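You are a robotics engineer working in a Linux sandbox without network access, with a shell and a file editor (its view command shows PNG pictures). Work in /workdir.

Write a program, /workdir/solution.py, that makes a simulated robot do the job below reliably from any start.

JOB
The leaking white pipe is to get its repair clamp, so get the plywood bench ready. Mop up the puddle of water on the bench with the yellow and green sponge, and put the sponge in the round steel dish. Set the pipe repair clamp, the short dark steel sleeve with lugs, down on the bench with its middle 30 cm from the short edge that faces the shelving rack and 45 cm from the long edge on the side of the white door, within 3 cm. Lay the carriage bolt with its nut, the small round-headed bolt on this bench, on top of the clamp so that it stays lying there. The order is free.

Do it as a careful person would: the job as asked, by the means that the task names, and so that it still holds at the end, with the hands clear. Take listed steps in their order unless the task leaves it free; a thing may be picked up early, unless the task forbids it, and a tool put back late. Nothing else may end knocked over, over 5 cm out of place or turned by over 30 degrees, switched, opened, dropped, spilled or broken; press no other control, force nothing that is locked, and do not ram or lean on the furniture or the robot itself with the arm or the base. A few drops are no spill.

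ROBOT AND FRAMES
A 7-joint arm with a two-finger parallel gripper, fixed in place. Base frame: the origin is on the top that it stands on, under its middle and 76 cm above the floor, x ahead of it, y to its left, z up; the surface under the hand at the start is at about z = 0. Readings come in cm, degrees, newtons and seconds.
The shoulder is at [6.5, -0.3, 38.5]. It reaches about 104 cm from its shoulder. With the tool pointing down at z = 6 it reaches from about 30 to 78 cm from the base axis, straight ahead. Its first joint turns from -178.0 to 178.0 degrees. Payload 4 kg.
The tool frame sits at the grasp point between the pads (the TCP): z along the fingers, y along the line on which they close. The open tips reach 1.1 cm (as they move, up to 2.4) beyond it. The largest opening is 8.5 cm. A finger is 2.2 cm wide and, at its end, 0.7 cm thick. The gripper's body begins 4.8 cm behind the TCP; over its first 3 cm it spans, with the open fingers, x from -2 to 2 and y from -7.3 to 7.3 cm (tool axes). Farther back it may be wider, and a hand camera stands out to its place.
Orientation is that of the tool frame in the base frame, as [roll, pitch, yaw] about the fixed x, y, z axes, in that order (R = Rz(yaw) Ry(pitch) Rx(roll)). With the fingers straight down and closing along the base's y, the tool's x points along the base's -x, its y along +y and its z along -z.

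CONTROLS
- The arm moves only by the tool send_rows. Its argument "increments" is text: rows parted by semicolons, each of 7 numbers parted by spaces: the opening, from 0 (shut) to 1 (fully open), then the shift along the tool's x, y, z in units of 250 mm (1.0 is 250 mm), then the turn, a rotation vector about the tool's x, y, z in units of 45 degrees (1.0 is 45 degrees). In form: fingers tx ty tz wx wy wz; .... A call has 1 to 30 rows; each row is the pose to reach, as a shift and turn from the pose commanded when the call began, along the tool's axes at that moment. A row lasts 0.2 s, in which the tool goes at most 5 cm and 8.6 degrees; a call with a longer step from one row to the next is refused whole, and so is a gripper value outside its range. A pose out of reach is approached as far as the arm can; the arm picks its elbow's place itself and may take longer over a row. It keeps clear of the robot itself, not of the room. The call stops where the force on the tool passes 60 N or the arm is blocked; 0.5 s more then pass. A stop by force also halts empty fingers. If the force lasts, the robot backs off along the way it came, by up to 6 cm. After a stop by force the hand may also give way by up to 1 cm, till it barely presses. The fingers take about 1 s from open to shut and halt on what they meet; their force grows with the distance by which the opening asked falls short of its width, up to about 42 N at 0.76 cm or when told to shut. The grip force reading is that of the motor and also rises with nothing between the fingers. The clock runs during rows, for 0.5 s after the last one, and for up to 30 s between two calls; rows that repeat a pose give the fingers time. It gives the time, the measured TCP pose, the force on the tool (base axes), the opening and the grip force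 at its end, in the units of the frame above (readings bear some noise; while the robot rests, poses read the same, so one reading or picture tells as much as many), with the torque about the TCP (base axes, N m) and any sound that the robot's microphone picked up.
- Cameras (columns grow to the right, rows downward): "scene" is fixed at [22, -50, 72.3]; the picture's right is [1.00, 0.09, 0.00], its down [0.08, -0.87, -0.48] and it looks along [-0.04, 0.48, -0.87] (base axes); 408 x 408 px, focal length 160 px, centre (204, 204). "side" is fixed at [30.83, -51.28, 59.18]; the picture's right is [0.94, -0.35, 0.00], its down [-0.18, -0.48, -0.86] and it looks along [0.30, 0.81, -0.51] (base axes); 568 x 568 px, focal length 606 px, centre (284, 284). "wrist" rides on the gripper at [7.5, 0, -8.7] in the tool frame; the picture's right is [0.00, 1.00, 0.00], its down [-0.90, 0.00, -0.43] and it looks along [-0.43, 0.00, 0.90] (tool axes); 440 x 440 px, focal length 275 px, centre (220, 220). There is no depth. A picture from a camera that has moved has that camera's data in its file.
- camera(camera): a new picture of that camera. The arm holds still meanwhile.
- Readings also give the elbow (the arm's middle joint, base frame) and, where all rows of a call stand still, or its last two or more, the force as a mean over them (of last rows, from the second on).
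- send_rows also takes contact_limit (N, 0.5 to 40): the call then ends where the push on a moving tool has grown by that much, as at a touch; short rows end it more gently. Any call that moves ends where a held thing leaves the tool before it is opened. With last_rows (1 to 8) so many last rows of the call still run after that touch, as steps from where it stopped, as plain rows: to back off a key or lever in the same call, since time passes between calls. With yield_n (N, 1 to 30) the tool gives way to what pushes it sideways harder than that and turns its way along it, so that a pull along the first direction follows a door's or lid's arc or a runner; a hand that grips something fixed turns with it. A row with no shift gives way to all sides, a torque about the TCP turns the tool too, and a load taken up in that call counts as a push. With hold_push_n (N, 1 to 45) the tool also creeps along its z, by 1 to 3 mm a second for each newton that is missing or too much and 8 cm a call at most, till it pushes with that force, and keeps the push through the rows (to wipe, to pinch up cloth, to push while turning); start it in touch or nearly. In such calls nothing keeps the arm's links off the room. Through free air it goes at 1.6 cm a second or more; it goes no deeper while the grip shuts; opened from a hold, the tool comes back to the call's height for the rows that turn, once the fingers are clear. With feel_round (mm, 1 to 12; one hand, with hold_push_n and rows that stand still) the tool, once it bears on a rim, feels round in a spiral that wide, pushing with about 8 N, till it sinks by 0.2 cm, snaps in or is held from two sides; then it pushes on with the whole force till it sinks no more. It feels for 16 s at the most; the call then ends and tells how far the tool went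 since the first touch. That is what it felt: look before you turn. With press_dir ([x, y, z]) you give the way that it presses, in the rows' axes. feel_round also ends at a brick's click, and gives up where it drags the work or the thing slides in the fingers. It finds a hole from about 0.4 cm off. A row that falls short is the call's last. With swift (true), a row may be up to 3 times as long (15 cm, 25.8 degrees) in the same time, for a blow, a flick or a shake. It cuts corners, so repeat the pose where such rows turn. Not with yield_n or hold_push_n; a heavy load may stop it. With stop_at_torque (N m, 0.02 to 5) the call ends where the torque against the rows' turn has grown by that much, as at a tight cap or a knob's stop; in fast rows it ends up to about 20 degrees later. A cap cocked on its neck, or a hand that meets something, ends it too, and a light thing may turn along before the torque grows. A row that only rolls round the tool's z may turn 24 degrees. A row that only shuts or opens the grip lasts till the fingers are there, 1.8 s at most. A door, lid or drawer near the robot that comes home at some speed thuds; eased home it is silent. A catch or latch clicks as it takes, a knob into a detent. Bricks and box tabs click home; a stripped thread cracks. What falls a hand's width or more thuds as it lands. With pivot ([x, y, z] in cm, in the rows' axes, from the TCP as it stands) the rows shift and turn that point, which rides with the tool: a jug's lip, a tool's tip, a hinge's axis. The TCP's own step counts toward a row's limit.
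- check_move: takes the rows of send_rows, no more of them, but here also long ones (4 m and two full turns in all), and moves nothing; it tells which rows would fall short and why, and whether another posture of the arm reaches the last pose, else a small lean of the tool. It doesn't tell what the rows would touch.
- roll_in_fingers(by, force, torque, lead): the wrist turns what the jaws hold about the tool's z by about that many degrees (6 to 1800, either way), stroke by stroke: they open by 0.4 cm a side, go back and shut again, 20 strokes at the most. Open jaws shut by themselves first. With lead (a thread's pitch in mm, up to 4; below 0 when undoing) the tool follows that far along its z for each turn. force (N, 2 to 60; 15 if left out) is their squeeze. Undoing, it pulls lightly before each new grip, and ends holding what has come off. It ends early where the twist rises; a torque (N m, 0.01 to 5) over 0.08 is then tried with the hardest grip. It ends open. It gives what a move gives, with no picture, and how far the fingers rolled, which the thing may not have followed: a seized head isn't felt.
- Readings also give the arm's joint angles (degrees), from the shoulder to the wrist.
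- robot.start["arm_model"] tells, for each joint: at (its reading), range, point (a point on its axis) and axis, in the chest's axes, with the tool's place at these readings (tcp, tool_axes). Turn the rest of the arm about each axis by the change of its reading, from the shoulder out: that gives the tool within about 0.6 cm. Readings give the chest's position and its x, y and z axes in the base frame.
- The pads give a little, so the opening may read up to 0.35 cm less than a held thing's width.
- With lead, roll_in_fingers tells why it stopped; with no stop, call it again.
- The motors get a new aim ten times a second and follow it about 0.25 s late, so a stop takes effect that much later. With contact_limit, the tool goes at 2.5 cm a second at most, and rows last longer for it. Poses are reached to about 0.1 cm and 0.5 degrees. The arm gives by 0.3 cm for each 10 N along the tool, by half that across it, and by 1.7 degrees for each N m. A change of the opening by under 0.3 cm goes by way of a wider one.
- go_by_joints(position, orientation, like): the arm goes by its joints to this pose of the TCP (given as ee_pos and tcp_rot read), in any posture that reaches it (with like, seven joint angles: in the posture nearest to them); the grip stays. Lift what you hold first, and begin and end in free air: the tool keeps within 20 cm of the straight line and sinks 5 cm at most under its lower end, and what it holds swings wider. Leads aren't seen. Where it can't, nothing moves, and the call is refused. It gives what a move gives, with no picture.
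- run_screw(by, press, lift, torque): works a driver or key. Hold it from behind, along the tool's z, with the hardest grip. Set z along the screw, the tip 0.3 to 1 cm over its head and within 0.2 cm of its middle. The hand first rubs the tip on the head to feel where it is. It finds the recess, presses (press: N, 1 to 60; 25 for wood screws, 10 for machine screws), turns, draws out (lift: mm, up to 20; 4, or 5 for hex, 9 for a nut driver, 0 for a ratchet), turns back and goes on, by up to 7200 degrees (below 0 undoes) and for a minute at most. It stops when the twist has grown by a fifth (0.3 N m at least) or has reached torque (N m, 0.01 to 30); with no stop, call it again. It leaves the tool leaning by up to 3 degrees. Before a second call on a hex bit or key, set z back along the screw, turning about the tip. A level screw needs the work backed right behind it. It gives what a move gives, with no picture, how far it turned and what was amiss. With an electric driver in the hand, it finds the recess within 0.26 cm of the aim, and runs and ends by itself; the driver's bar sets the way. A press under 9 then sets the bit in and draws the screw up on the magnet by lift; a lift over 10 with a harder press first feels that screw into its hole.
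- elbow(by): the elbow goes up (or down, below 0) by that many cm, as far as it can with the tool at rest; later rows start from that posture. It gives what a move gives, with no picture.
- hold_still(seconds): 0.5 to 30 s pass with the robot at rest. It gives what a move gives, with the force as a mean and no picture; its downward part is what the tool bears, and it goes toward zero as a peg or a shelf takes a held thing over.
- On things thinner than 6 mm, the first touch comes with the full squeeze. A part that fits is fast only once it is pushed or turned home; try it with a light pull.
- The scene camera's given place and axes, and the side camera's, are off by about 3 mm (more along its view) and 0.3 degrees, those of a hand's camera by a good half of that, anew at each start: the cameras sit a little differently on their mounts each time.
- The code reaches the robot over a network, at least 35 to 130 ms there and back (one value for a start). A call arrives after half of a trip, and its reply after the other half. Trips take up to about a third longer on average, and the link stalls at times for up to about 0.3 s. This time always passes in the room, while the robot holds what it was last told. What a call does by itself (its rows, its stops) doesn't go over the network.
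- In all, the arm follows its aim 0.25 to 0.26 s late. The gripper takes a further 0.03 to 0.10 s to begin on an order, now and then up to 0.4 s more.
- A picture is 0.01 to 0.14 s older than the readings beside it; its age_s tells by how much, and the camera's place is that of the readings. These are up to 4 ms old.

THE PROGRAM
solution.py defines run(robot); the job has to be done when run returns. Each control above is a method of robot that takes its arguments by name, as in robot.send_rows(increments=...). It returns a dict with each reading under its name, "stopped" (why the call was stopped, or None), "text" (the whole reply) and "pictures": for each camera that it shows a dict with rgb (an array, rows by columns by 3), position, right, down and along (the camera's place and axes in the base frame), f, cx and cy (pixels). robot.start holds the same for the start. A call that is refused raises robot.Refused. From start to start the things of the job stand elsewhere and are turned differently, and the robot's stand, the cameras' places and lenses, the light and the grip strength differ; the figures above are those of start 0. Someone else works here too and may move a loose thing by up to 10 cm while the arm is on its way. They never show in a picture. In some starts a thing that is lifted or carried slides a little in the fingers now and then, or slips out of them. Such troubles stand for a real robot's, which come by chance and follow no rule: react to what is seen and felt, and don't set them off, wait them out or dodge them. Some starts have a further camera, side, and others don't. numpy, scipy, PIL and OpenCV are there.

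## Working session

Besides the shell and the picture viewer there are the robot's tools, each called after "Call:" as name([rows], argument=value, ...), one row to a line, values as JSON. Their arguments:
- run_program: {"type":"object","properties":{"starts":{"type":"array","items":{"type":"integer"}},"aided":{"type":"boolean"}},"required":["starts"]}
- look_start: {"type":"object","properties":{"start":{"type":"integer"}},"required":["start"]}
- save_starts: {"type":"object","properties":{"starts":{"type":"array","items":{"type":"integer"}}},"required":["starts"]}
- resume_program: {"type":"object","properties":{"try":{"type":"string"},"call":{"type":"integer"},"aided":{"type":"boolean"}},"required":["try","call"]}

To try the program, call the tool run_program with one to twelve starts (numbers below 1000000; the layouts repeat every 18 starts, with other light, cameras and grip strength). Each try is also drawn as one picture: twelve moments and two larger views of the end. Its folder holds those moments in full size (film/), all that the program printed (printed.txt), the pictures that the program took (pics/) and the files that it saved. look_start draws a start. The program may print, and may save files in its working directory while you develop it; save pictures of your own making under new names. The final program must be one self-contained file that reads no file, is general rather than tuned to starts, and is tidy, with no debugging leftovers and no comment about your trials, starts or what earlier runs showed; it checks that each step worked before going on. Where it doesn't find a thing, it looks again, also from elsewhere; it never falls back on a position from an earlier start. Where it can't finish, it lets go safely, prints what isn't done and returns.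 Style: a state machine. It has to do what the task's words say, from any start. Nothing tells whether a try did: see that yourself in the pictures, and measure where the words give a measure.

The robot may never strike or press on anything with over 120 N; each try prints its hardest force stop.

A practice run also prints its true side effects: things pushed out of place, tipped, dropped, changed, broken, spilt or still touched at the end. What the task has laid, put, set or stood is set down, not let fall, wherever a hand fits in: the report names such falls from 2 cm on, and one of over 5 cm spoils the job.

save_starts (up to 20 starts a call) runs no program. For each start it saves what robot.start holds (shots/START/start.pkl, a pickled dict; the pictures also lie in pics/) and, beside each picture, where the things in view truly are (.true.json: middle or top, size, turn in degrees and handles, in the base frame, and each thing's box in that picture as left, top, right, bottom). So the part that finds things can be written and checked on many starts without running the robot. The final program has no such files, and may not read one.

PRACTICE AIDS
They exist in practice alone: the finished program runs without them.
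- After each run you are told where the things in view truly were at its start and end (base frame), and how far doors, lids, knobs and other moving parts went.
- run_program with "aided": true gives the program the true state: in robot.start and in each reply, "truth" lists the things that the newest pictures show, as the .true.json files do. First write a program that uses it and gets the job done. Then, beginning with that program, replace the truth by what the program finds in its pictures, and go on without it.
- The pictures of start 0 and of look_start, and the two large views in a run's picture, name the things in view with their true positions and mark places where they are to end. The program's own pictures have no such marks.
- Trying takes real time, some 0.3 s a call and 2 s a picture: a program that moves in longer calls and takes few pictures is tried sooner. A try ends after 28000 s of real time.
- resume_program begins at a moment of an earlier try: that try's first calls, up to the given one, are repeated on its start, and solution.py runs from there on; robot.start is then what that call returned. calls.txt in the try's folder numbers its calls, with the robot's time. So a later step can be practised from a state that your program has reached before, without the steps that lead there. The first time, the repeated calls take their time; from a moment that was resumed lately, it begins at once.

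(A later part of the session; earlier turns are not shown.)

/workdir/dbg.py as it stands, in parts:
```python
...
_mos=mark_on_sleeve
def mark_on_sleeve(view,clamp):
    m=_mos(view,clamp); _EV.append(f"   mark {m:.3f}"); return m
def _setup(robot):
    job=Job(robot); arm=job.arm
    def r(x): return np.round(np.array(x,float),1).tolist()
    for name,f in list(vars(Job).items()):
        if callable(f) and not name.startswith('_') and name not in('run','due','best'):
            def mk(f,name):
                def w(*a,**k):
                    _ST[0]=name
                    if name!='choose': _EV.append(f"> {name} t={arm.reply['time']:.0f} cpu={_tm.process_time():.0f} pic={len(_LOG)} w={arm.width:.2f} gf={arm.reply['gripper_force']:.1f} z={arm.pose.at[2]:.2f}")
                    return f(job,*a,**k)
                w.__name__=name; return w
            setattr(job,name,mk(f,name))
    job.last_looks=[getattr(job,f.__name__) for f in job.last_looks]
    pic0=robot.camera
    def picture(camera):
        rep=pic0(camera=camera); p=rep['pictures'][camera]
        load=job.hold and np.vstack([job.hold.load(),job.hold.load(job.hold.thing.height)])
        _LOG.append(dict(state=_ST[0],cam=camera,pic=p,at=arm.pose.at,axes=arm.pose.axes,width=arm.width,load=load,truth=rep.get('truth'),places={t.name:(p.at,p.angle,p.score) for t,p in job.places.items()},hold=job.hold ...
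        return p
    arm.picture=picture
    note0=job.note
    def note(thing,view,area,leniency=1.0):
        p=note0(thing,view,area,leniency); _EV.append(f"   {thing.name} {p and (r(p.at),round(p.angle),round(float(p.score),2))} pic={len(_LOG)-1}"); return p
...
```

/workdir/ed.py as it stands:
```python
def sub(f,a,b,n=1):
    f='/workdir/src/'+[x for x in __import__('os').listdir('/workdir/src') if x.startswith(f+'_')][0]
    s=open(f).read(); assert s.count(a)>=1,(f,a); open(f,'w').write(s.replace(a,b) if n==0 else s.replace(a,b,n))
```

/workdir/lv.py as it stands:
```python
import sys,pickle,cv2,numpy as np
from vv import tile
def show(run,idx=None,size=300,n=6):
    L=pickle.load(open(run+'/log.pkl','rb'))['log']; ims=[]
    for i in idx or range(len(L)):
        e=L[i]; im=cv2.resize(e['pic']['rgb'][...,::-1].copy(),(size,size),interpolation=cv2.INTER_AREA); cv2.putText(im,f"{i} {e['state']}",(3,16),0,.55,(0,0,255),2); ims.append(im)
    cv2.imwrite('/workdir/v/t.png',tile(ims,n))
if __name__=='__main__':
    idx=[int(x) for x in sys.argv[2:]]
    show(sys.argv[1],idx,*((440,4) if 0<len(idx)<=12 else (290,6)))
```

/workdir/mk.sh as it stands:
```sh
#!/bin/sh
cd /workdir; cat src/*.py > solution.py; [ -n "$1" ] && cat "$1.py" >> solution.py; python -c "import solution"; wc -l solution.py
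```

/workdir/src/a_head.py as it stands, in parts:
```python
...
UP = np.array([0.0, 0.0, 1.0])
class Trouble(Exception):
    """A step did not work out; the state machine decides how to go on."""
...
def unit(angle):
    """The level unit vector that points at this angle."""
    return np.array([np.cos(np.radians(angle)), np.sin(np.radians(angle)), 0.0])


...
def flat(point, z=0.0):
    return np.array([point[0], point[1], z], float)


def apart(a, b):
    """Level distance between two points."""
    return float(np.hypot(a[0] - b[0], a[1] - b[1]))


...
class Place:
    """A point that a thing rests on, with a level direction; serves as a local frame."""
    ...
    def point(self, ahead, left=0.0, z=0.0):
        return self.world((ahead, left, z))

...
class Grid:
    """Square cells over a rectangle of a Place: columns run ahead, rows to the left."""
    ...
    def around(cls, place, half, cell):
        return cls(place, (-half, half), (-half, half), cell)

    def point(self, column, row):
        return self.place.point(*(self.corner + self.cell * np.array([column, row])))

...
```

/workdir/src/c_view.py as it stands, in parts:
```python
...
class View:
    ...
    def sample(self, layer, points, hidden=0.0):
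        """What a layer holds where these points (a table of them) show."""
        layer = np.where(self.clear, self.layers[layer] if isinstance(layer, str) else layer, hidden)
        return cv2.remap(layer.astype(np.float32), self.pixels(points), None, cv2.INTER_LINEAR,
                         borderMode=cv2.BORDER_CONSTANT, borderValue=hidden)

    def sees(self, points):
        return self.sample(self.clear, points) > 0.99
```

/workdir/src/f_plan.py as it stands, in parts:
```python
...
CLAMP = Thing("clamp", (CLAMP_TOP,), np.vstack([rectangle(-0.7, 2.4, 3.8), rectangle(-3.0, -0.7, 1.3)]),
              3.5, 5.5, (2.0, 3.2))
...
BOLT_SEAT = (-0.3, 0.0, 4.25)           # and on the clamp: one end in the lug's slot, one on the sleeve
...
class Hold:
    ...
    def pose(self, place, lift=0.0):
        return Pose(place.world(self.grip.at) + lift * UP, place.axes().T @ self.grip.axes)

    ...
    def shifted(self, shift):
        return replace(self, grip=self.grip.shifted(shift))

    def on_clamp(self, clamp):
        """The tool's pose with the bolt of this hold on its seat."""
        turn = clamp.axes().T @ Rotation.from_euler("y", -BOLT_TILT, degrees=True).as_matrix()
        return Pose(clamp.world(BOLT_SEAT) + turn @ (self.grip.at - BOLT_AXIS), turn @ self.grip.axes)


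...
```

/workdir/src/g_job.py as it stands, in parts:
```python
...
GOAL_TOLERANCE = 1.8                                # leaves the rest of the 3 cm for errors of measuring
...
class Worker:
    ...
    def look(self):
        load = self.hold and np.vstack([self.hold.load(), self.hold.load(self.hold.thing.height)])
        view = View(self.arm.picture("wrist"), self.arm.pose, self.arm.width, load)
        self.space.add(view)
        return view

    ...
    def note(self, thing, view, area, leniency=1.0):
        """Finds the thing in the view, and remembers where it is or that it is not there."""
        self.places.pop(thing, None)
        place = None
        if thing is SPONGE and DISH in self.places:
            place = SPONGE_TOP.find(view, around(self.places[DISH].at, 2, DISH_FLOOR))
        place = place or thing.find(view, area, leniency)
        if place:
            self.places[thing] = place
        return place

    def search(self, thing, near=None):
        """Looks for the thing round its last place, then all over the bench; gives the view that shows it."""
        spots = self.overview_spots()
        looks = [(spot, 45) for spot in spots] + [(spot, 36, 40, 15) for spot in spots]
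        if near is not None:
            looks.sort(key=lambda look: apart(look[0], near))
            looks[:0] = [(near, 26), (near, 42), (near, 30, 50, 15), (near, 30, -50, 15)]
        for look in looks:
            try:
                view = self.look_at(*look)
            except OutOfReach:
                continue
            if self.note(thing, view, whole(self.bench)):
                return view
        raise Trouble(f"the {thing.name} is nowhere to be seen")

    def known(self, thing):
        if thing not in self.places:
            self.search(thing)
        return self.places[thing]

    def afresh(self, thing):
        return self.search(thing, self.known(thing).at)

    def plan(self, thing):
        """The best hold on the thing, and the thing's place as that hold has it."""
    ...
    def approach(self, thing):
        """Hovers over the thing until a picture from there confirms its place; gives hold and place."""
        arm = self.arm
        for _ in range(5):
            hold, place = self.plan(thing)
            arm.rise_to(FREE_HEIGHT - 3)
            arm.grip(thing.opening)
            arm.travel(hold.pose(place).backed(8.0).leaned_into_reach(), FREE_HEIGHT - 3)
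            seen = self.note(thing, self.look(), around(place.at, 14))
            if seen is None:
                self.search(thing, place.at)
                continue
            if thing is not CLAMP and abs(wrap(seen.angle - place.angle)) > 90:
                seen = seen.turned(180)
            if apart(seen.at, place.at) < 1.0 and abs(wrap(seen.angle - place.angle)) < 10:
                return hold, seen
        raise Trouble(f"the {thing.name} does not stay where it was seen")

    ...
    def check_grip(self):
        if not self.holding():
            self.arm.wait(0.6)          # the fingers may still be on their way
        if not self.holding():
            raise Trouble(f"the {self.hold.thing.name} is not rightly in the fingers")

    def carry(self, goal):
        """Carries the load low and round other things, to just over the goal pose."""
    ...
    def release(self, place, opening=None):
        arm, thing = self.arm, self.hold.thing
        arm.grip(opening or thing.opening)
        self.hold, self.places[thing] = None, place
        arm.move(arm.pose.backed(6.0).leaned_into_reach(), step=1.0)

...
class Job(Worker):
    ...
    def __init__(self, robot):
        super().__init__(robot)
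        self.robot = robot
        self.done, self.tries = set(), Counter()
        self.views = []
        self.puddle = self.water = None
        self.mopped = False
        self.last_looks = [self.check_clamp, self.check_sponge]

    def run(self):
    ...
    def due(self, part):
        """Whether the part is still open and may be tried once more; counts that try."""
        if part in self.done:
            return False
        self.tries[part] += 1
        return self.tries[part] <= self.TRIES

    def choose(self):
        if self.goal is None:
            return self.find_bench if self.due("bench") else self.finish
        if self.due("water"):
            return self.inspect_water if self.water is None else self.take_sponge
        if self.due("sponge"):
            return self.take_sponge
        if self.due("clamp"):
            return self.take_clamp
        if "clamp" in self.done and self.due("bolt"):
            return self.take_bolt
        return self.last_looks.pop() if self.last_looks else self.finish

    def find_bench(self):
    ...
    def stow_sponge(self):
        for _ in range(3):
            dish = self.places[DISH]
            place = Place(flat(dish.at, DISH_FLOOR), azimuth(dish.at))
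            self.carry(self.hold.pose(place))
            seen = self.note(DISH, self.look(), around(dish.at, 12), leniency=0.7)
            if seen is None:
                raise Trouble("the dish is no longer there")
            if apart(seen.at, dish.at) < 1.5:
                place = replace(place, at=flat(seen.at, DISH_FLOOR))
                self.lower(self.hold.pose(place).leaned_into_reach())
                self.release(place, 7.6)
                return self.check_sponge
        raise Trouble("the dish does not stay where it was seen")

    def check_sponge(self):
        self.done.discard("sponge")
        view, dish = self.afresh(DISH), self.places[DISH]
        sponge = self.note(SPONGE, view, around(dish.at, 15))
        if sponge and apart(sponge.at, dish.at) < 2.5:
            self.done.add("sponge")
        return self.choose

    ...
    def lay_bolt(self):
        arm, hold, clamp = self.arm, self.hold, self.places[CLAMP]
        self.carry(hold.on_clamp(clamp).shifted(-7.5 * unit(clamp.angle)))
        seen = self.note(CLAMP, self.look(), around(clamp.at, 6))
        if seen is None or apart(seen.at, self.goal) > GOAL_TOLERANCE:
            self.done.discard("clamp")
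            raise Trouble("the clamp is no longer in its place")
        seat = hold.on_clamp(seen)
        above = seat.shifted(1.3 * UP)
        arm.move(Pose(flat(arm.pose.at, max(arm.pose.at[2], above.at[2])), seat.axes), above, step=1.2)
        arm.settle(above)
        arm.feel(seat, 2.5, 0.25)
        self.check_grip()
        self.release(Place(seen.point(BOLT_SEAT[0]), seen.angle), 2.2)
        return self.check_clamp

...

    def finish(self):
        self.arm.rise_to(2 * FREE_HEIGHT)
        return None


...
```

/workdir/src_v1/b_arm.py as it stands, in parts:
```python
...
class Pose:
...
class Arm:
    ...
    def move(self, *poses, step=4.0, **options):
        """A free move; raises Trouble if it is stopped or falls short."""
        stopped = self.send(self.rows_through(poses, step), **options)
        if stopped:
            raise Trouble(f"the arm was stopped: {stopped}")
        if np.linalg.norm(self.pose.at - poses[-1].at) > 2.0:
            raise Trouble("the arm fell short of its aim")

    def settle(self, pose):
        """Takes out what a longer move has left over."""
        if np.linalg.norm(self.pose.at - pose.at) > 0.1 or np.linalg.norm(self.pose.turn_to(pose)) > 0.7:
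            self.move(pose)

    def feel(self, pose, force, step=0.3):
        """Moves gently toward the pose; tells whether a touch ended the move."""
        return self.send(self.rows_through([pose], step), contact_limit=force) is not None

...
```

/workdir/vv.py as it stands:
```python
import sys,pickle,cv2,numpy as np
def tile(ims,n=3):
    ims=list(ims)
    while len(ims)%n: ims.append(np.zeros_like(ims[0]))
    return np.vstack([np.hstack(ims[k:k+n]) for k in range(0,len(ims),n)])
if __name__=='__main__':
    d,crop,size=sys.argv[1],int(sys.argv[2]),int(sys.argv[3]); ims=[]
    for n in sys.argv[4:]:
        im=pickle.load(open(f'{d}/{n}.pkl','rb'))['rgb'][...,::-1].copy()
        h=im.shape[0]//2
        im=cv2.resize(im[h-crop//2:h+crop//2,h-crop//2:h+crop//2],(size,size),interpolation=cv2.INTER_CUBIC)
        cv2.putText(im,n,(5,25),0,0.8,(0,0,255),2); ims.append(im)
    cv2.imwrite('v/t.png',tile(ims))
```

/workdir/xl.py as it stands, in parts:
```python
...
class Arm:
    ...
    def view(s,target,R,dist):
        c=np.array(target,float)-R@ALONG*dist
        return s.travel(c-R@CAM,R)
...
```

Call:
run_program(starts=[233,251,213,206,200,205])

```text
start 233: the program ran to its end; ended at 584 s after 330 calls; force stops 0; side effects: none; picture: runs/016_start233/film.png
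truly, at the start (base frame, cm): sponge middle [1.2, 31.6, 1.6]; steel parts dish middle [14.7, -31.3, 2.1], turned 97.0 degrees; pipe repair clamp middle [54.2, -0.3, 0.5], turned -96.0 degrees; plywood bench top top [10.0, -29.0, 0.0], turned -90.0 degrees; carriage bolt middle [42.0, -0.3, 0.9], turned -90.0 degrees; capped plastic pipe middle [55.3, -21.3, 1.7], turned -10.0 degrees; hose connector release collar middle [50.7, -46.1, 1.7], slid to -0.0 (shut 0.0, open 0.4); pipe repair clamp sprung half middle [54.8, -0.4, 3.0], turned to 16.4 degrees (shut 0.0, open 60.0); hose quick connector middle [50.4, -47.5, 1.7], turned -11.0 degrees; 3/8 inch hex nut middle [42.0, 1.3, 0.7], turned -90.0 degrees; deep 9/16 inch socket middle [45.1, 10.2, 3.2], turned -78.0 degrees
truly, at the end (base frame, cm): sponge middle [14.7, -31.8, 3.0]; steel parts dish middle [14.7, -31.3, 2.1], turned 97.0 degrees; pipe repair clamp middle [32.1, 17.4, 0.5], turned -56.0 degrees; plywood bench top top [10.0, -29.0, 0.0], turned -90.0 degrees; carriage bolt middle [24.1, 30.1, 0.9], turned -120.0 degrees; pipe repair clamp sprung half middle [32.5, 17.7, 3.0], turned to 16.5 degrees (shut 0.0, open 60.0); short 5/8 inch socket middle [44.2, 15.7, 4.2], turned -90.0 degrees; ratchet square drive middle [44.2, 15.7, 2.8], turned to -0.0 degrees (shut 0.0, open 360.0); deep 9/16 inch socket middle [45.1, 10.2, 3.2], turned -78.0 degrees; ratchet wrench middle [49.5, 20.2, 1.1], turned 40.0 degrees; 3/8 inch hex nut middle [25.0, 31.5, 0.7], turned -120.0 degrees; wrench thumb screw middle [50.9, 14.0, 0.5], turned to 2170.6 degrees (shut 0.0, open 2276.0); wrench sliding jaw middle [50.7, 11.8, 0.6], slid to 2.05 (shut 0.0, open 2.2); adjustable wrench middle [53.7, 16.7, 0.5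], turned -138.0 degrees
truly, parts that move: hose connector release collar slides from 0 (shut) to 4 (open) mm: -0 at the start, -0 to -0 on the way, -0 at the end; pipe repair clamp sprung half turns from 0 (shut) to 60 (open) degrees: 16.4 at the start, 15.9 to 16.7 on the way, 16.5 at the end; ratchet square drive turns from 0 (shut) to 360 (open) degrees: -0 at the start, -0 to -0 on the way, -0 at the end; wrench thumb screw turns from 0 (shut) to 2276 (open) degrees: 2170.6 at the start, 2170.6 to 2170.6 on the way, 2170.6 at the end; wrench sliding jaw slides from 0 (shut) to 22 (open) mm: 20.5 at the start, 20.5 to 20.5 on the way, 20.5 at the end; ratchet reversing lever turns from -25 (shut) to 25 (open) degrees: -25 at the start, -25 to -25 on the way, -25 at the end
lay_bolt: the clamp is no longer in its place
lay_bolt: the clamp is no longer in its place
lay_bolt: the clamp is no longer in its place
lay_bolt: the clamp is no longer in its place
lay_bolt: the clamp is no longer in its place
lay_bolt: the clamp is no longer in its place
lay_bolt: the clamp is no longer in its place
Not done: laying the bolt on the clamp.

start 251: the program ran to its end; ended at 589 s after 335 calls; force stops 0; side effects: none; picture: runs/016_start251/film.png
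truly, at the start (base frame, cm): sponge middle [1.2, 31.6, 1.6]; steel parts dish middle [14.7, -31.3, 2.1], turned 97.0 degrees; pipe repair clamp middle [54.2, -0.3, 0.5], turned -96.0 degrees; plywood bench top top [10.0, -29.0, 0.0], turned -90.0 degrees; carriage bolt middle [42.0, -0.4, 0.9], turned -90.0 degrees; capped plastic pipe middle [55.2, -21.3, 1.7], turned -10.0 degrees; pipe repair clamp sprung half middle [54.8, -0.4, 3.0], turned to 16.4 degrees (shut 0.0, open 60.0); 3/8 inch hex nut middle [42.0, 1.3, 0.7], turned -90.0 degrees; hose connector release collar middle [50.7, -46.1, 1.7], slid to -0.0 (shut 0.0, open 0.4); deep 9/16 inch socket middle [45.1, 10.1, 3.2], turned -78.0 degrees; hose quick connector middle [50.4, -47.5, 1.7], turned -11.0 degrees; wrench sliding jaw middle [50.7, 11.8, 0.6], slid to 2.05 (shut 0.0, open 2.2); orange bucket middle [52.7, -21.4, -20.7], turned -128.0 degrees; red supply valve lever middle [53.4, -56.0, 13.1], turned to 0.0 degrees (shut 0.0, open 90.0); short 5/8 inch socket middle [44.2, 15.7, 4.2], turned -90.0 degrees; adjustable wrench middle [53.7, 16.7, 0.5], turned -138.0 degrees
truly, at the end (base frame, cm): sponge middle [14.8, -31.6, 3.0]; steel parts dish middle [14.7, -31.3, 2.1], turned 97.0 degrees; pipe repair clamp middle [31.4, 17.2, 0.5], turned -56.0 degrees; plywood bench top top [10.0, -29.0, 0.0], turned -90.0 degrees; carriage bolt middle [24.3, 30.5, 0.9], turned -121.0 degrees; pipe repair clamp sprung half middle [31.9, 17.5, 3.0], turned to 16.7 degrees (shut 0.0, open 60.0); short 5/8 inch socket middle [44.2, 15.7, 4.2], turned -90.0 degrees; ratchet square drive middle [44.2, 15.7, 2.8], turned to -0.0 degrees (shut 0.0, open 360.0); deep 9/16 inch socket middle [45.1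, 10.1, 3.2], turned -78.0 degrees; 3/8 inch hex nut middle [25.2, 32.0, 0.7], turned -121.0 degrees; ratchet wrench middle [49.5, 20.2, 1.1], turned 40.0 degrees; wrench sliding jaw middle [50.7, 11.8, 0.6], slid to 2.05 (shut 0.0, open 2.2); adjustable wrench middle [53.7, 16.7, 0.5], turned -138.0 degrees
truly, parts that move: pipe repair clamp sprung half turns from 0 (shut) to 60 (open) degrees: 16.4 at the start, 16.1 to 16.7 on the way, 16.7 at the end; hose connector release collar slides from 0 (shut) to 4 (open) mm: -0 at the start, -0 to -0 on the way, -0 at the end; wrench sliding jaw slides from 0 (shut) to 22 (open) mm: 20.5 at the start, 20.5 to 20.5 on the way, 20.5 at the end; red supply valve lever turns from 0 (shut) to 90 (open) degrees: 0 at the start, 0 to 0 on the way, 0 at the end; ratchet square drive turns from 0 (shut) to 360 (open) degrees: -0 at the start, -0 to -0 on the way, -0 at the end; wrench thumb screw turns from 0 (shut) to 2276 (open) degrees: 2170.6 at the start, 2170.6 to 2170.6 on the way, 2170.6 at the end; ratchet reversing lever turns from -25 (shut) to 25 (open) degrees: -25 at the start, -25 to -25 on the way, -25 at the end
lay_bolt: the clamp is no longer in its place
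lay_bolt: the clamp is no longer in its place
lay_bolt: the clamp is no longer in its place
lay_bolt: the clamp is no longer in its place
lay_bolt: the clamp is no longer in its place
lay_bolt: the clamp is no longer in its place
lay_bolt: the clamp is no longer in its place
Not done: laying the bolt on the clamp.

start 213: the program ran to its end; ended at 183 s after 85 calls; force stops 0; side effects: none; picture: runs/016_start213/film.png
truly, at the start (base frame, cm): sponge middle [55.4, 51.1, 1.6]; steel parts dish middle [6.7, 32.7, 2.1], turned 55.0 degrees; pipe repair clamp middle [52.3, 3.9, 0.5], turned -141.0 degrees; carriage bolt middle [43.6, 12.5, 0.9], turned -135.0 degrees; short 5/8 inch socket middle [56.5, 22.3, 4.2], turned -135.0 degrees; ratchet square drive middle [56.5, 22.3, 2.8], turned to -0.0 degrees (shut 0.0, open 360.0); deep 9/16 inch socket middle [53.2, 17.7, 3.2], turned -123.0 degrees; 3/8 inch hex nut middle [44.8, 13.7, 0.7], turned -135.0 degrees; ratchet wrench middle [63.5, 21.7, 1.1], turned -5.0 degrees
truly, at the end (base frame, cm): sponge middle [6.8, 33.3, 3.0]; steel parts dish middle [6.7, 32.7, 2.1], turned 55.0 degrees; pipe repair clamp middle [48.8, 32.0, 0.5], turned -53.0 degrees; carriage bolt middle [48.5, 31.5, 4.2], turned 34.0 degrees; 3/8 inch hex nut middle [49.9, 32.4, 4.3], turned 34.0 degrees; pipe repair clamp sprung half middle [49.2, 32.3, 3.0], turned to 15.9 degrees (shut 0.0, open 60.0); short 5/8 inch socket middle [56.5, 22.3, 4.2], turned -135.0 degrees; ratchet square drive middle [56.5, 22.3, 2.8], turned to -0.0 degrees (shut 0.0, open 360.0); deep 9/16 inch socket middle [53.2, 17.7, 3.2], turned -123.0 degrees; ratchet wrench middle [63.5, 21.7, 1.1], turned -5.0 degrees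; wrench sliding jaw middle [58.3, 15.0, 0.6], slid to 2.05 (shut 0.0, open 2.2); wrench thumb screw middle [60.0, 16.4, 0.5], turned to 2170.6 degrees (shut 0.0, open 2276.0); adjustable wrench middle [63.9, 16.3, 0.5], turned 177.0 degrees
truly, parts that move: ratchet square drive turns from 0 (shut) to 360 (open) degrees: -0 at the start, -0 to -0 on the way, -0 at the end; wrench thumb screw turns from 0 (shut) to 2276 (open) degrees: 2170.6 at the start, 2170.6 to 2170.6 on the way, 2170.6 at the end; wrench sliding jaw slides from 0 (shut) to 22 (open) mm: 20.5 at the start, 20.5 to 20.5 on the way, 20.5 at the end; pipe repair clamp sprung half turns from 0 (shut) to 60 (open) degrees: 16.4 at the start, 15.9 to 16.6 on the way, 15.9 at the end; hose connector release collar slides from 0 (shut) to 4 (open) mm: -0 at the start, -0 to -0 on the way, -0 at the end; ratchet reversing lever turns from -25 (shut) to 25 (open) degrees: -25 at the start, -25 to -25 on the way, -25 at the end
The bench is ready.

start 206: the program ran to its end; ended at 194 s after 99 calls; force stops 0; side effects: none; picture: runs/016_start206/film.png
truly, at the start (base frame, cm): sponge middle [72.5, 46.8, 1.6]; steel parts dish middle [27.4, 14.7, 2.1], turned -156.0 degrees; pipe repair clamp middle [66.4, 3.9, 0.5], turned -141.0 degrees; plywood bench top top [14.8, 14.9, 0.0], turned -135.0 degrees; carriage bolt middle [57.7, 12.5, 0.9], turned -135.0 degrees; 3/8 inch hex nut middle [58.9, 13.7, 0.7], turned -135.0 degrees; deep 9/16 inch socket middle [67.3, 17.7, 3.2], turned -123.0 degrees; pipe repair clamp sprung half middle [66.7, 3.4, 3.0], turned to 16.4 degrees (shut 0.0, open 60.0); short 5/8 inch socket middle [70.6, 22.3, 4.2], turned -135.0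 degrees; ratchet square drive middle [70.6, 22.3, 2.8], turned to -0.0 degrees (shut 0.0, open 360.0); wrench sliding jaw middle [72.5, 15.0, 0.6], slid to 2.05 (shut 0.0, open 2.2); wrench thumb screw middle [74.2, 16.4, 0.5], turned to 2170.6 degrees (shut 0.0, open 2276.0); capped plastic pipe middle [52.3, -11.7, 1.7], turned -55.0 degrees; ratchet wrench middle [77.6, 21.7, 1.1], turned -5.0 degrees; adjustable wrench middle [78.1, 16.3, 0.5], turned 177.0 degrees
truly, at the end (base frame, cm): sponge middle [27.8, 14.9, 3.0]; steel parts dish middle [27.4, 14.7, 2.1], turned -156.0 degrees; pipe repair clamp middle [62.5, 32.0, 0.5], turned -60.0 degrees; plywood bench top top [14.8, 14.9, 0.0], turned -135.0 degrees; carriage bolt middle [62.3, 31.8, 4.1], turned 27.0 degrees; 3/8 inch hex nut middle [63.8, 32.5, 4.3], turned 27.0 degrees; pipe repair clamp sprung half middle [63.0, 32.3, 3.0], turned to 16.1 degrees (shut 0.0, open 60.0); short 5/8 inch socket middle [70.6, 22.3, 4.2], turned -135.0 degrees; ratchet square drive middle [70.6, 22.3, 2.8], turned to -0.0 degrees (shut 0.0, open 360.0); deep 9/16 inch socket middle [67.3, 17.7, 3.2], turned -123.0 degrees; ratchet wrench middle [77.6, 21.7, 1.1], turned -5.0 degrees; wrench sliding jaw middle [72.5, 15.0, 0.6], slid to 2.05 (shut 0.0, open 2.2); wrench thumb screw middle [74.2, 16.4, 0.5], turned to 2170.6 degrees (shut 0.0, open 2276.0); adjustable wrench middle [78.1, 16.3, 0.5], turned 177.0 degrees
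truly, parts that move: pipe repair clamp sprung half turns from 0 (shut) to 60 (open) degrees: 16.4 at the start, 16.1 to 16.5 on the way, 16.1 at the end; ratchet square drive turns from 0 (shut) to 360 (open) degrees: -0 at the start, -0 to -0 on the way, -0 at the end; wrench sliding jaw slides from 0 (shut) to 22 (open) mm: 20.5 at the start, 20.5 to 20.5 on the way, 20.5 at the end; wrench thumb screw turns from 0 (shut) to 2276 (open) degrees: 2170.6 at the start, 2170.6 to 2170.6 on the way, 2170.6 at the end; hose connector release collar slides from 0 (shut) to 4 (open) mm: -0 at the start, -0 to -0 on the way, -0 at the end; ratchet reversing lever turns from -25 (shut) to 25 (open) degrees: -25 at the start, -25 to -25 on the way, -25 at the end
The bench is ready.

start 200: the program ran to its end; ended at 194 s after 98 calls; force stops 0; side effects: none; picture: runs/016_start200/film.png
truly, at the start (base frame, cm): sponge middle [63.5, 50.2, 1.6]; steel parts dish middle [40.7, 18.1, 2.1], turned 14.0 degrees; pipe repair clamp middle [80.5, 3.8, 0.5], turned -141.0 degrees; plywood bench top top [29.0, 14.8, 0.0], turned -135.0 degrees; carriage bolt middle [71.9, 12.5, 0.9], turned -135.0 degrees; red supply valve lever middle [40.6, -34.9, 13.1], turned to 0.0 degrees (shut 0.0, open 90.0); hose connector release collar middle [45.6, -26.0, 1.7], slid to -0.0 (shut 0.0, open 0.4); hose quick connector middle [44.5, -26.8, 1.7], turned -56.0 degrees; capped plastic pipe middle [66.4, -11.7, 1.7], turned -55.0 degrees; blue bleed cock middle [29.6, -48.0, 12.5], turned to 0.0 degrees (shut 0.0, open 90.0)
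truly, at the end (base frame, cm): sponge middle [40.9, 18.1, 3.0]; steel parts dish middle [40.7, 18.1, 2.1], turned 14.0 degrees; pipe repair clamp middle [76.8, 32.1, 0.5], turned -65.0 degrees; plywood bench top top [29.0, 14.8, 0.0], turned -135.0 degrees; carriage bolt middle [76.5, 31.9, 4.1], turned 23.0 degrees; 3/8 inch hex nut middle [78.1, 32.5, 4.3], turned 23.0 degrees; pipe repair clamp sprung half middle [77.3, 32.3, 3.0], turned to 16.0 degrees (shut 0.0, open 60.0); short 5/8 inch socket middle [84.8, 22.3, 4.2], turned -135.0 degrees; ratchet square drive middle [84.8, 22.3, 2.8], turned to -0.0 degrees (shut 0.0, open 360.0); deep 9/16 inch socket middle [81.5, 17.7, 3.2], turned -123.0 degrees; ratchet wrench middle [91.7, 21.7, 1.1], turned -5.0 degrees; wrench sliding jaw middle [86.6, 15.0, 0.6], slid to 2.05 (shut 0.0, open 2.2); wrench thumb screw middle [88.3, 16.4, 0.5], turned to 2170.6 degrees (shut 0.0, open 2276.0); adjustable wrench middle [92.2, 16.3, 0.5], turned 177.0 degrees
truly, parts that move: red supply valve lever turns from 0 (shut) to 90 (open) degrees: 0 at the start, 0 to 0 on the way, 0 at the end; hose connector release collar slides from 0 (shut) to 4 (open) mm: -0 at the start, -0 to -0 on the way, -0 at the end; blue bleed cock turns from 0 (shut) to 90 (open) degrees: 0 at the start, 0 to 0 on the way, 0 at the end; ratchet square drive turns from 0 (shut) to 360 (open) degrees: -0 at the start, -0 to -0 on the way, -0 at the end; wrench sliding jaw slides from 0 (shut) to 22 (open) mm: 20.5 at the start, 20.5 to 20.5 on the way, 20.5 at the end; wrench thumb screw turns from 0 (shut) to 2276 (open) degrees: 2170.6 at the start, 2170.6 to 2170.6 on the way, 2170.6 at the end; pipe repair clamp sprung half turns from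 0 (shut) to 60 (open) degrees: 16.4 at the start, 16 to 16.5 on the way, 16 at the end; ratchet reversing lever turns from -25 (shut) to 25 (open) degrees: -25 at the start, -25 to -25 on the way, -25 at the end
The bench is ready.

start 205: the program ran to its end; ended at 170 s after 85 calls; force stops 0; side effects: none; picture: runs/016_start205/film.png
truly, at the start (base frame, cm): sponge middle [54.4, 47.4, 1.6]; steel parts dish middle [19.7, 20.9, 2.1], turned 4.0 degrees; pipe repair clamp middle [69.9, 7.4, 0.5], turned -141.0 degrees; plywood bench top top [18.4, 18.4, 0.0], turned -135.0 degrees; carriage bolt middle [61.3, 16.0, 0.9], turned -135.0 degrees; 3/8 inch hex nut middle [62.4, 17.2, 0.7], turned -135.0 degrees; deep 9/16 inch socket middle [70.9, 21.3, 3.2], turned -123.0 degrees; short 5/8 inch socket middle [74.2, 25.8, 4.2], turned -135.0 degrees; ratchet square drive middle [74.2, 25.8, 2.8], turned to -0.0 degrees (shut 0.0, open 360.0); pipe repair clamp sprung half middle [70.3, 7.0, 3.0], turned to 16.4 degrees (shut 0.0, open 60.0); wrench sliding jaw middle [76.0, 18.5, 0.6], slid to 2.05 (shut 0.0, open 2.2); ratchet wrench middle [81.1, 25.3, 1.1], turned -5.0 degrees; wrench thumb screw middle [77.7, 19.9, 0.5], turned to 2170.6 degrees (shut 0.0, open 2276.0)
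truly, at the end (base frame, cm): sponge middle [19.6, 21.0, 3.0]; steel parts dish middle [19.7, 20.9, 2.1], turned 4.0 degrees; pipe repair clamp middle [65.8, 35.6, 0.5], turned -59.0 degrees; plywood bench top top [18.4, 18.4, 0.0], turned -135.0 degrees; carriage bolt middle [65.4, 35.5, 4.1], turned 31.0 degrees; 3/8 inch hex nut middle [66.8, 36.3, 4.3], turned 31.0 degrees; pipe repair clamp sprung half middle [66.2, 35.9, 3.0], turned to 16.0 degrees (shut 0.0, open 60.0); short 5/8 inch socket middle [74.2, 25.8, 4.2], turned -135.0 degrees; ratchet square drive middle [74.2, 25.8, 2.8], turned to -0.0 degrees (shut 0.0, open 360.0); deep 9/16 inch socket middle [70.9, 21.3, 3.2], turned -123.0 degrees; ratchet wrench middle [81.1, 25.3, 1.1], turned -5.0 degrees; wrench sliding jaw middle [76.0, 18.5, 0.6], slid to 2.05 (shut 0.0, open 2.2); wrench thumb screw middle [77.7, 19.9, 0.5], turned to 2170.6 degrees (shut 0.0, open 2276.0); adjustable wrench middle [81.6, 19.8, 0.5], turned 177.0 degrees
truly, parts that move: ratchet square drive turns from 0 (shut) to 360 (open) degrees: -0 at the start, -0 to -0 on the way, -0 at the end; pipe repair clamp sprung half turns from 0 (shut) to 60 (open) degrees: 16.4 at the start, 16 to 16.6 on the way, 16 at the end; wrench sliding jaw slides from 0 (shut) to 22 (open) mm: 20.5 at the start, 20.5 to 20.5 on the way, 20.5 at the end; wrench thumb screw turns from 0 (shut) to 2276 (open) degrees: 2170.6 at the start, 2170.6 to 2170.6 on the way, 2170.6 at the end; hose connector release collar slides from 0 (shut) to 4 (open) mm: -0 at the start, -0 to -0 on the way, -0 at the end; ratchet reversing lever turns from -25 (shut) to 25 (open) degrees: -25 at the start, -25 to -25 on the way, -25 at the end
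The bench is ready.
```

```bash
cd /workdir && sed -n '/take_bolt/,$p' runs/016_start233/events.txt | head -40 | cut -c1-170; python lv.py runs/016_start233 15 16 17 18 19 20 21 22
```

```text
> take_bolt t=149 cpu=34 pic=15 w=5.56 gf=0.0 z=17.62
   send2  t=151.3 at=[31.3, 16.8] z=17.59 aim=17.62 w=3.23 gf=0.2 F=[0.1, 0.1, 0.1]  
   bolt ([42.2, -0.3, 0.0], 88, 0.81) pic=15
   send10 {'contact_limit': 6.0} t=159.8 at=[42.1, -0.4] z=2.78 aim=2.82 w=3.23 gf=0.2 F=[-1.4, 0.0, -0.4]  
   send2  t=161.2 at=[42.1, -0.4] z=2.80 aim=2.78 w=0.92 gf=21.5 F=[0.0, 0.3, 0.4]  
> lay_bolt t=161 cpu=35 pic=16 w=0.92 gf=21.5 z=2.80
   send3  t=162.5 at=[42.1, -0.5] z=5.69 aim=5.66 w=0.92 gf=22.2 F=[-0.2, -0.1, -0.5]  
   send11  t=165.6 at=[24.9, 12.4] z=5.67 aim=5.73 w=0.92 gf=21.7 F=[0.2, -0.3, -0.7]  
   clamp None pic=16
> recover t=166 cpu=36 pic=17 w=0.92 gf=21.7 z=5.67
   send1  t=168.8 at=[24.9, 12.4] z=5.77 aim=5.73 w=0.92 gf=21.8 F=[0.1, -0.1, -1.1]  
   send10  t=171.4 at=[24.1, 29.9] z=5.58 aim=5.63 w=0.92 gf=22.0 F=[0.0, 0.4, 0.1]  
   send1  t=172.2 at=[24.1, 30.0] z=5.58 aim=5.58 w=0.92 gf=21.9 F=[0.3, 0.2, -0.3]  
   send14 {'contact_limit': 3.0} t=175.1 at=[24.2, 30.0] z=2.81 aim=1.62 w=0.92 gf=22.2 F=[0.3, -0.4, -0.7] stopped in row 12: the force on the tool changed by as much  
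   send2  t=176.5 at=[24.2, 29.9] z=2.77 aim=2.81 w=3.18 gf=0.1 F=[-1.0, 0.1, -0.3]  
> take_clamp t=178 cpu=36 pic=17 w=3.18 gf=0.0 z=8.83
   clamp None pic=18
   clamp ([32.1, 17.2, 0.0], 32, 0.65) pic=19
   send2  t=197.7 at=[11.0, 30.4] z=35.77 aim=35.76 w=5.47 gf=0.1 F=[-0.9, 0.5, 0.5]  
   clamp ([32.1, 17.0, 0.0], 30, 0.79) pic=20
   send11 {'contact_limit': 6.0} t=205.1 at=[30.1, 15.8] z=2.71 aim=2.77 w=5.47 gf=0.0 F=[0.1, -0.2, 0.5]  
   send2  t=206.6 at=[30.0, 15.8] z=2.73 aim=2.71 w=2.62 gf=22.3 F=[-1.2, -0.4, -0.4]  
> set_clamp t=207 cpu=42 pic=21 w=2.62 gf=22.3 z=2.73
   send3  t=208.7 at=[30.1, 15.9] z=5.56 aim=5.57 w=2.62 gf=22.2 F=[0.0, -0.4, -0.2]  
   send1  t=209.7 at=[30.2, 16.1] z=5.57 aim=5.57 w=2.62 gf=21.8 F=[1.2, -0.1, -0.9]  
   send1  t=210.5 at=[30.2, 16.1] z=5.54 aim=5.57 w=2.62 gf=21.8 F=[1.1, 0.3, -0.9]  
   send14 {'contact_limit': 3.0} t=213.4 at=[30.1, 16.0] z=2.72 aim=1.57 w=2.62 gf=21.5 F=[-0.6, 0.0, 0.6] stopped in row 12: the force on the tool changed by as much  
   send2  t=214.8 at=[30.1, 16.0] z=2.71 aim=2.72 w=5.56 gf=0.0 F=[-0.2, -0.1, -0.2]  
> check_clamp t=217 cpu=42 pic=21 w=5.56 gf=0.2 z=8.71
   clamp ([32.0, 17.1, 0.0], 34, 0.81) pic=21
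   mark 0.028
> take_bolt t=219 cpu=43 pic=22 w=5.56 gf=0.1 z=17.57
   send2  t=220.9 at=[31.2, 17.0] z=17.53 aim=17.57 w=3.22 gf=0.0 F=[0.0, 0.4, -0.2]  
   bolt ([24.5, 30.1, 0.0], 60, 0.83) pic=22
   send11 {'contact_limit': 6.0} t=227.9 at=[24.4, 29.9] z=2.82 aim=2.82 w=3.22 gf=0.1 F=[0.2, 0.0, -0.5]  
   send2  t=229.3 at=[24.4, 29.9] z=2.84 aim=2.82 w=0.92 gf=21.5 F=[0.3, 0.2, 0.1]  
> lay_bolt t=229 cpu=43 pic=23 w=0.92 gf=21.5 z=2.84
   send3  t=231.3 at=[24.3, 29.9] z=5.69 aim=5.65 w=0.92 gf=21.6 F=[0.2, 1.0, -0.4]  
   send10  t=233.9 at=[25.1, 12.4] z=5.54 aim=5.72 w=0.92 gf=21.5 F=[-0.2, 0.1, 0.2]  
   clamp None pic=23
```

View /workdir/v/t.png

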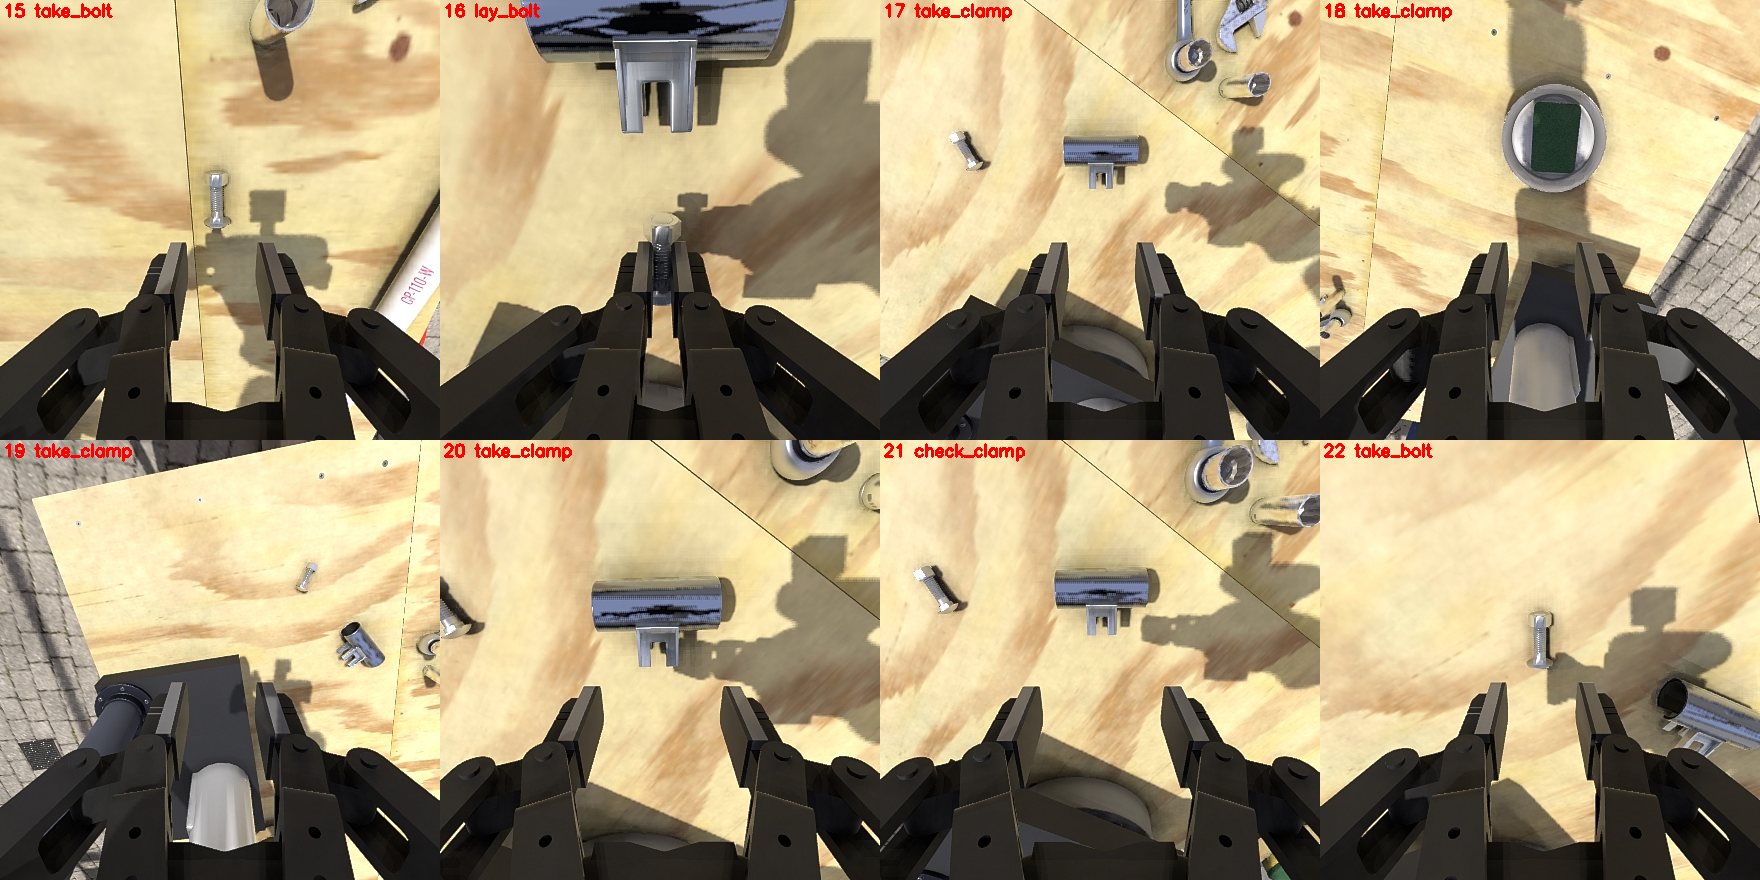

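```bash
cd /workdir && python - <<'E'
from ed import sub
sub('g','''        self.carry(hold.on_clamp(clamp).shifted(-7.5 * unit(clamp.angle)))
        seen = self.note(CLAMP, self.look(), around(clamp.at, 6))
        if seen is None or apart(seen.at, self.goal) > GOAL_TOLERANCE:
            self.done.discard("clamp")
            raise Trouble("the clamp is no longer in its place")
        seat = hold.on_clamp(seen)
        above = seat.shifted(1.3 * UP)
        arm.move(Pose(flat(arm.pose.at, max(arm.pose.at[2], above.at[2])), seat.axes), above, step=1.2)
        arm.settle(above)
        arm.feel(seat, 2.5, 0.25)
        self.check_grip()
        self.release(Place(seen.point(BOLT_SEAT[0]), seen.angle), 2.2)
''','''        seat = hold.on_clamp(clamp)
        self.carry(seat)
        if not sleeve_shows(self.look(), clamp):
            self.checks.append(self.check_clamp)
            raise Trouble("the clamp is no longer in its place")
        arm.move(seat.shifted(1.2 * UP))
        arm.feel(seat, 2.5, 0.25)
        self.check_grip()
        self.release(Place(clamp.point(BOLT_SEAT[0]), clamp.angle), 2.2)
''')
sub('d','''def mark_on_sleeve(''','''def sleeve_shows(view, clamp):
    """Whether the sleeve is still at this place, as far as the hand leaves it in sight."""
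    grid = Grid(clamp, (0.3, 1.5), (-3.2, 3.2), 0.2)
    return view.sample("grey", grid.points + 3.2 * UP, hidden=1.0).mean() > 0.85


def mark_on_sleeve(''')
sub('g','''        """Finds the thing in the view, and remembers where it is or that it is not there."""
        self.places.pop(thing, None)
''','''        """Finds the thing in the view and remembers its place; None if it does not show."""
''')
sub('g','''    def search(self, thing, near=None):''','''    def search(self, thing):''')
sub('g','''        if near is not None:
            looks.sort''','''        if thing in self.places:
            near = self.places[thing].at
            looks.sort''')
sub('g','''    def afresh(self, thing):
        return self.search(thing, self.known(thing).at)

''','')
sub('g','self.search(thing, place.at)','self.search(thing)')
sub('g','self.afresh(','self.search(',0)
sub('g','''        self.mopped = False
        self.last_looks = [self.check_clamp, self.check_sponge]
''','''        self.mopped = self.reviewed = False
        self.checks = []
''')
sub('g','''        if self.due("water"):''','''        if self.checks:
            return self.checks.pop()
        if self.due("water"):''')
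sub('g','''        return self.last_looks.pop() if self.last_looks else self.finish
''','''        return self.finish if self.reviewed else self.review
''')
sub('g','''                raise Trouble("the dish is no longer there")''','''                self.checks.append(self.check_sponge)
                raise Trouble("the dish is no longer there")''')
sub('g','''    def finish(self):''','''    def review(self):
        """A last look at the work; what no longer holds is done again."""
        self.reviewed = True
        self.checks += [self.check_clamp, self.check_sponge]
        return self.choose

    def finish(self):''')
s=open('dbg.py').read().replace("    job.last_looks=[getattr(job,f.__name__) for f in job.last_looks]\n","")
s=s.replace("def _setup","""_ss=sleeve_shows
def sleeve_shows(view,clamp):
    g=Grid(clamp, (0.3, 1.5), (-3.2, 3.2), 0.2); p=g.points+3.2*UP
    _EV.append(f"   sleeve {view.sample('grey',p,hidden=1.0).mean():.2f} seen {view.sees(p).mean():.2f}"); return _ss(view,clamp)
def _setup""")
open('dbg.py','w').write(s)
E
./mk.sh dbg
cat > sm.py <<'E'
# summary of anomalies in runs: python sm.py runs/017*
import sys,re
for r in sys.argv[1:]:
    ev=open(r+'/events.txt').read().split('\n'); out=[]; st=[]
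    for l in ev:
        if l.startswith('>'): st.append(l.split()[1])
        m=re.match(r'   (mark|sleeve) (.*)',l)
        if m: out.append(m.group(1)[0]+m.group(2))
        m=re.match(r'   (sponge|dish|clamp|bolt) (None|\(\[(.*?), (.*?),.*, (.*?)\))',l)
        if m: st.append(m.group(1)[0].upper()+(m.group(5) or '-')[1:])
    ab=dict(find_bench='',survey='',inspect_water='iw',find_puddle='',take_sponge='ts',fetch_sponge='FETCH',mop='mop',stow_sponge='stow',check_sponge='cs',take_clamp='tc',set_clamp='set',check_clamp='cc',take_bolt='tb',lay_bolt='lay',review='rev',finish='',recover='RECOVER',let_go='LETGO')
    print(r[5:],' '.join(filter(None,(ab.get(s,s) for s in st))),'|',' '.join(out))
E
python sm.py runs/015* runs/016_start2[01]*
```

```text
1262 solution.py
015_start210 iw iw ts S.0 FETCH ts S.0 mop stow D.56 cs D.91 S.98 iw tc C.92 set cc C.85 tb B.89 lay C.85 cc C.82 cs D.81 S.98 cc C.85 | m0.412 m0.413
015_start211 iw iw ts S.85 FETCH ts S.85 mop stow D.59 cs D.81 S.95 iw tc C.84 set cc C.83 tb B.84 lay C.78 cc C.79 cs D.75 S.97 cc C.79 | m0.331 m0.412
015_start214 iw iw ts S.0 FETCH ts S.97 S.96 mop stow D.57 cs D.83 S.98 iw tc C.78 set cc C.79 tb B.8 RECOVER LETGO B.92 tb B.79 RECOVER LETGO B.95 tb B.8 lay C.72 cc C.75 cs D.76 S.98 cc C.75 | m0.267 m0.271
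015_start215 iw iw ts S.0 mop stow D.57 cs D.96 S.92 iw tc C.96 set cc C.83 tb B.96 RECOVER LETGO B.97 tb B.97 RECOVER LETGO B.97 tb B.96 RECOVER LETGO B.96 tb B.97 RECOVER LETGO B.96 tb B.96 RECOVER LETGO B.98 tb B.97 RECOVER LETGO B.97 tb B.97 RECOVER LETGO B.94 cs D.86 S.85 cc C.83 | m0.030
016_start200 iw iw ts S.99 FETCH ts S.99 mop stow D.59 cs D.91 S.95 iw tc C.87 set cc C.87 tb B.77 lay C.82 cc C.83 cs D.81 S.96 cc C.84 | m0.362 m0.378
016_start205 iw iw ts S.99 mop stow D.59 cs D.87 S.95 iw tc C.94 set cc C.87 tb B.92 lay C.81 cc C.84 cs D.81 S.95 cc C.85 | m0.373 m0.392
016_start206 iw iw ts S.99 FETCH ts S.99 mop stow D.6 cs D.83 S.97 iw tc C.89 set cc C.83 tb B.84 lay C.74 cc C.81 cs D.81 S.97 cc C.82 | m0.380 m0.330
016_start213 iw iw ts S.99 mop stow D.58 cs D.9 S.97 iw tc C.89 set cc C.89 tb B.85 lay C.69 cc C.84 cs D.8 S.96 cc C.87 | m0.332 m0.327
```

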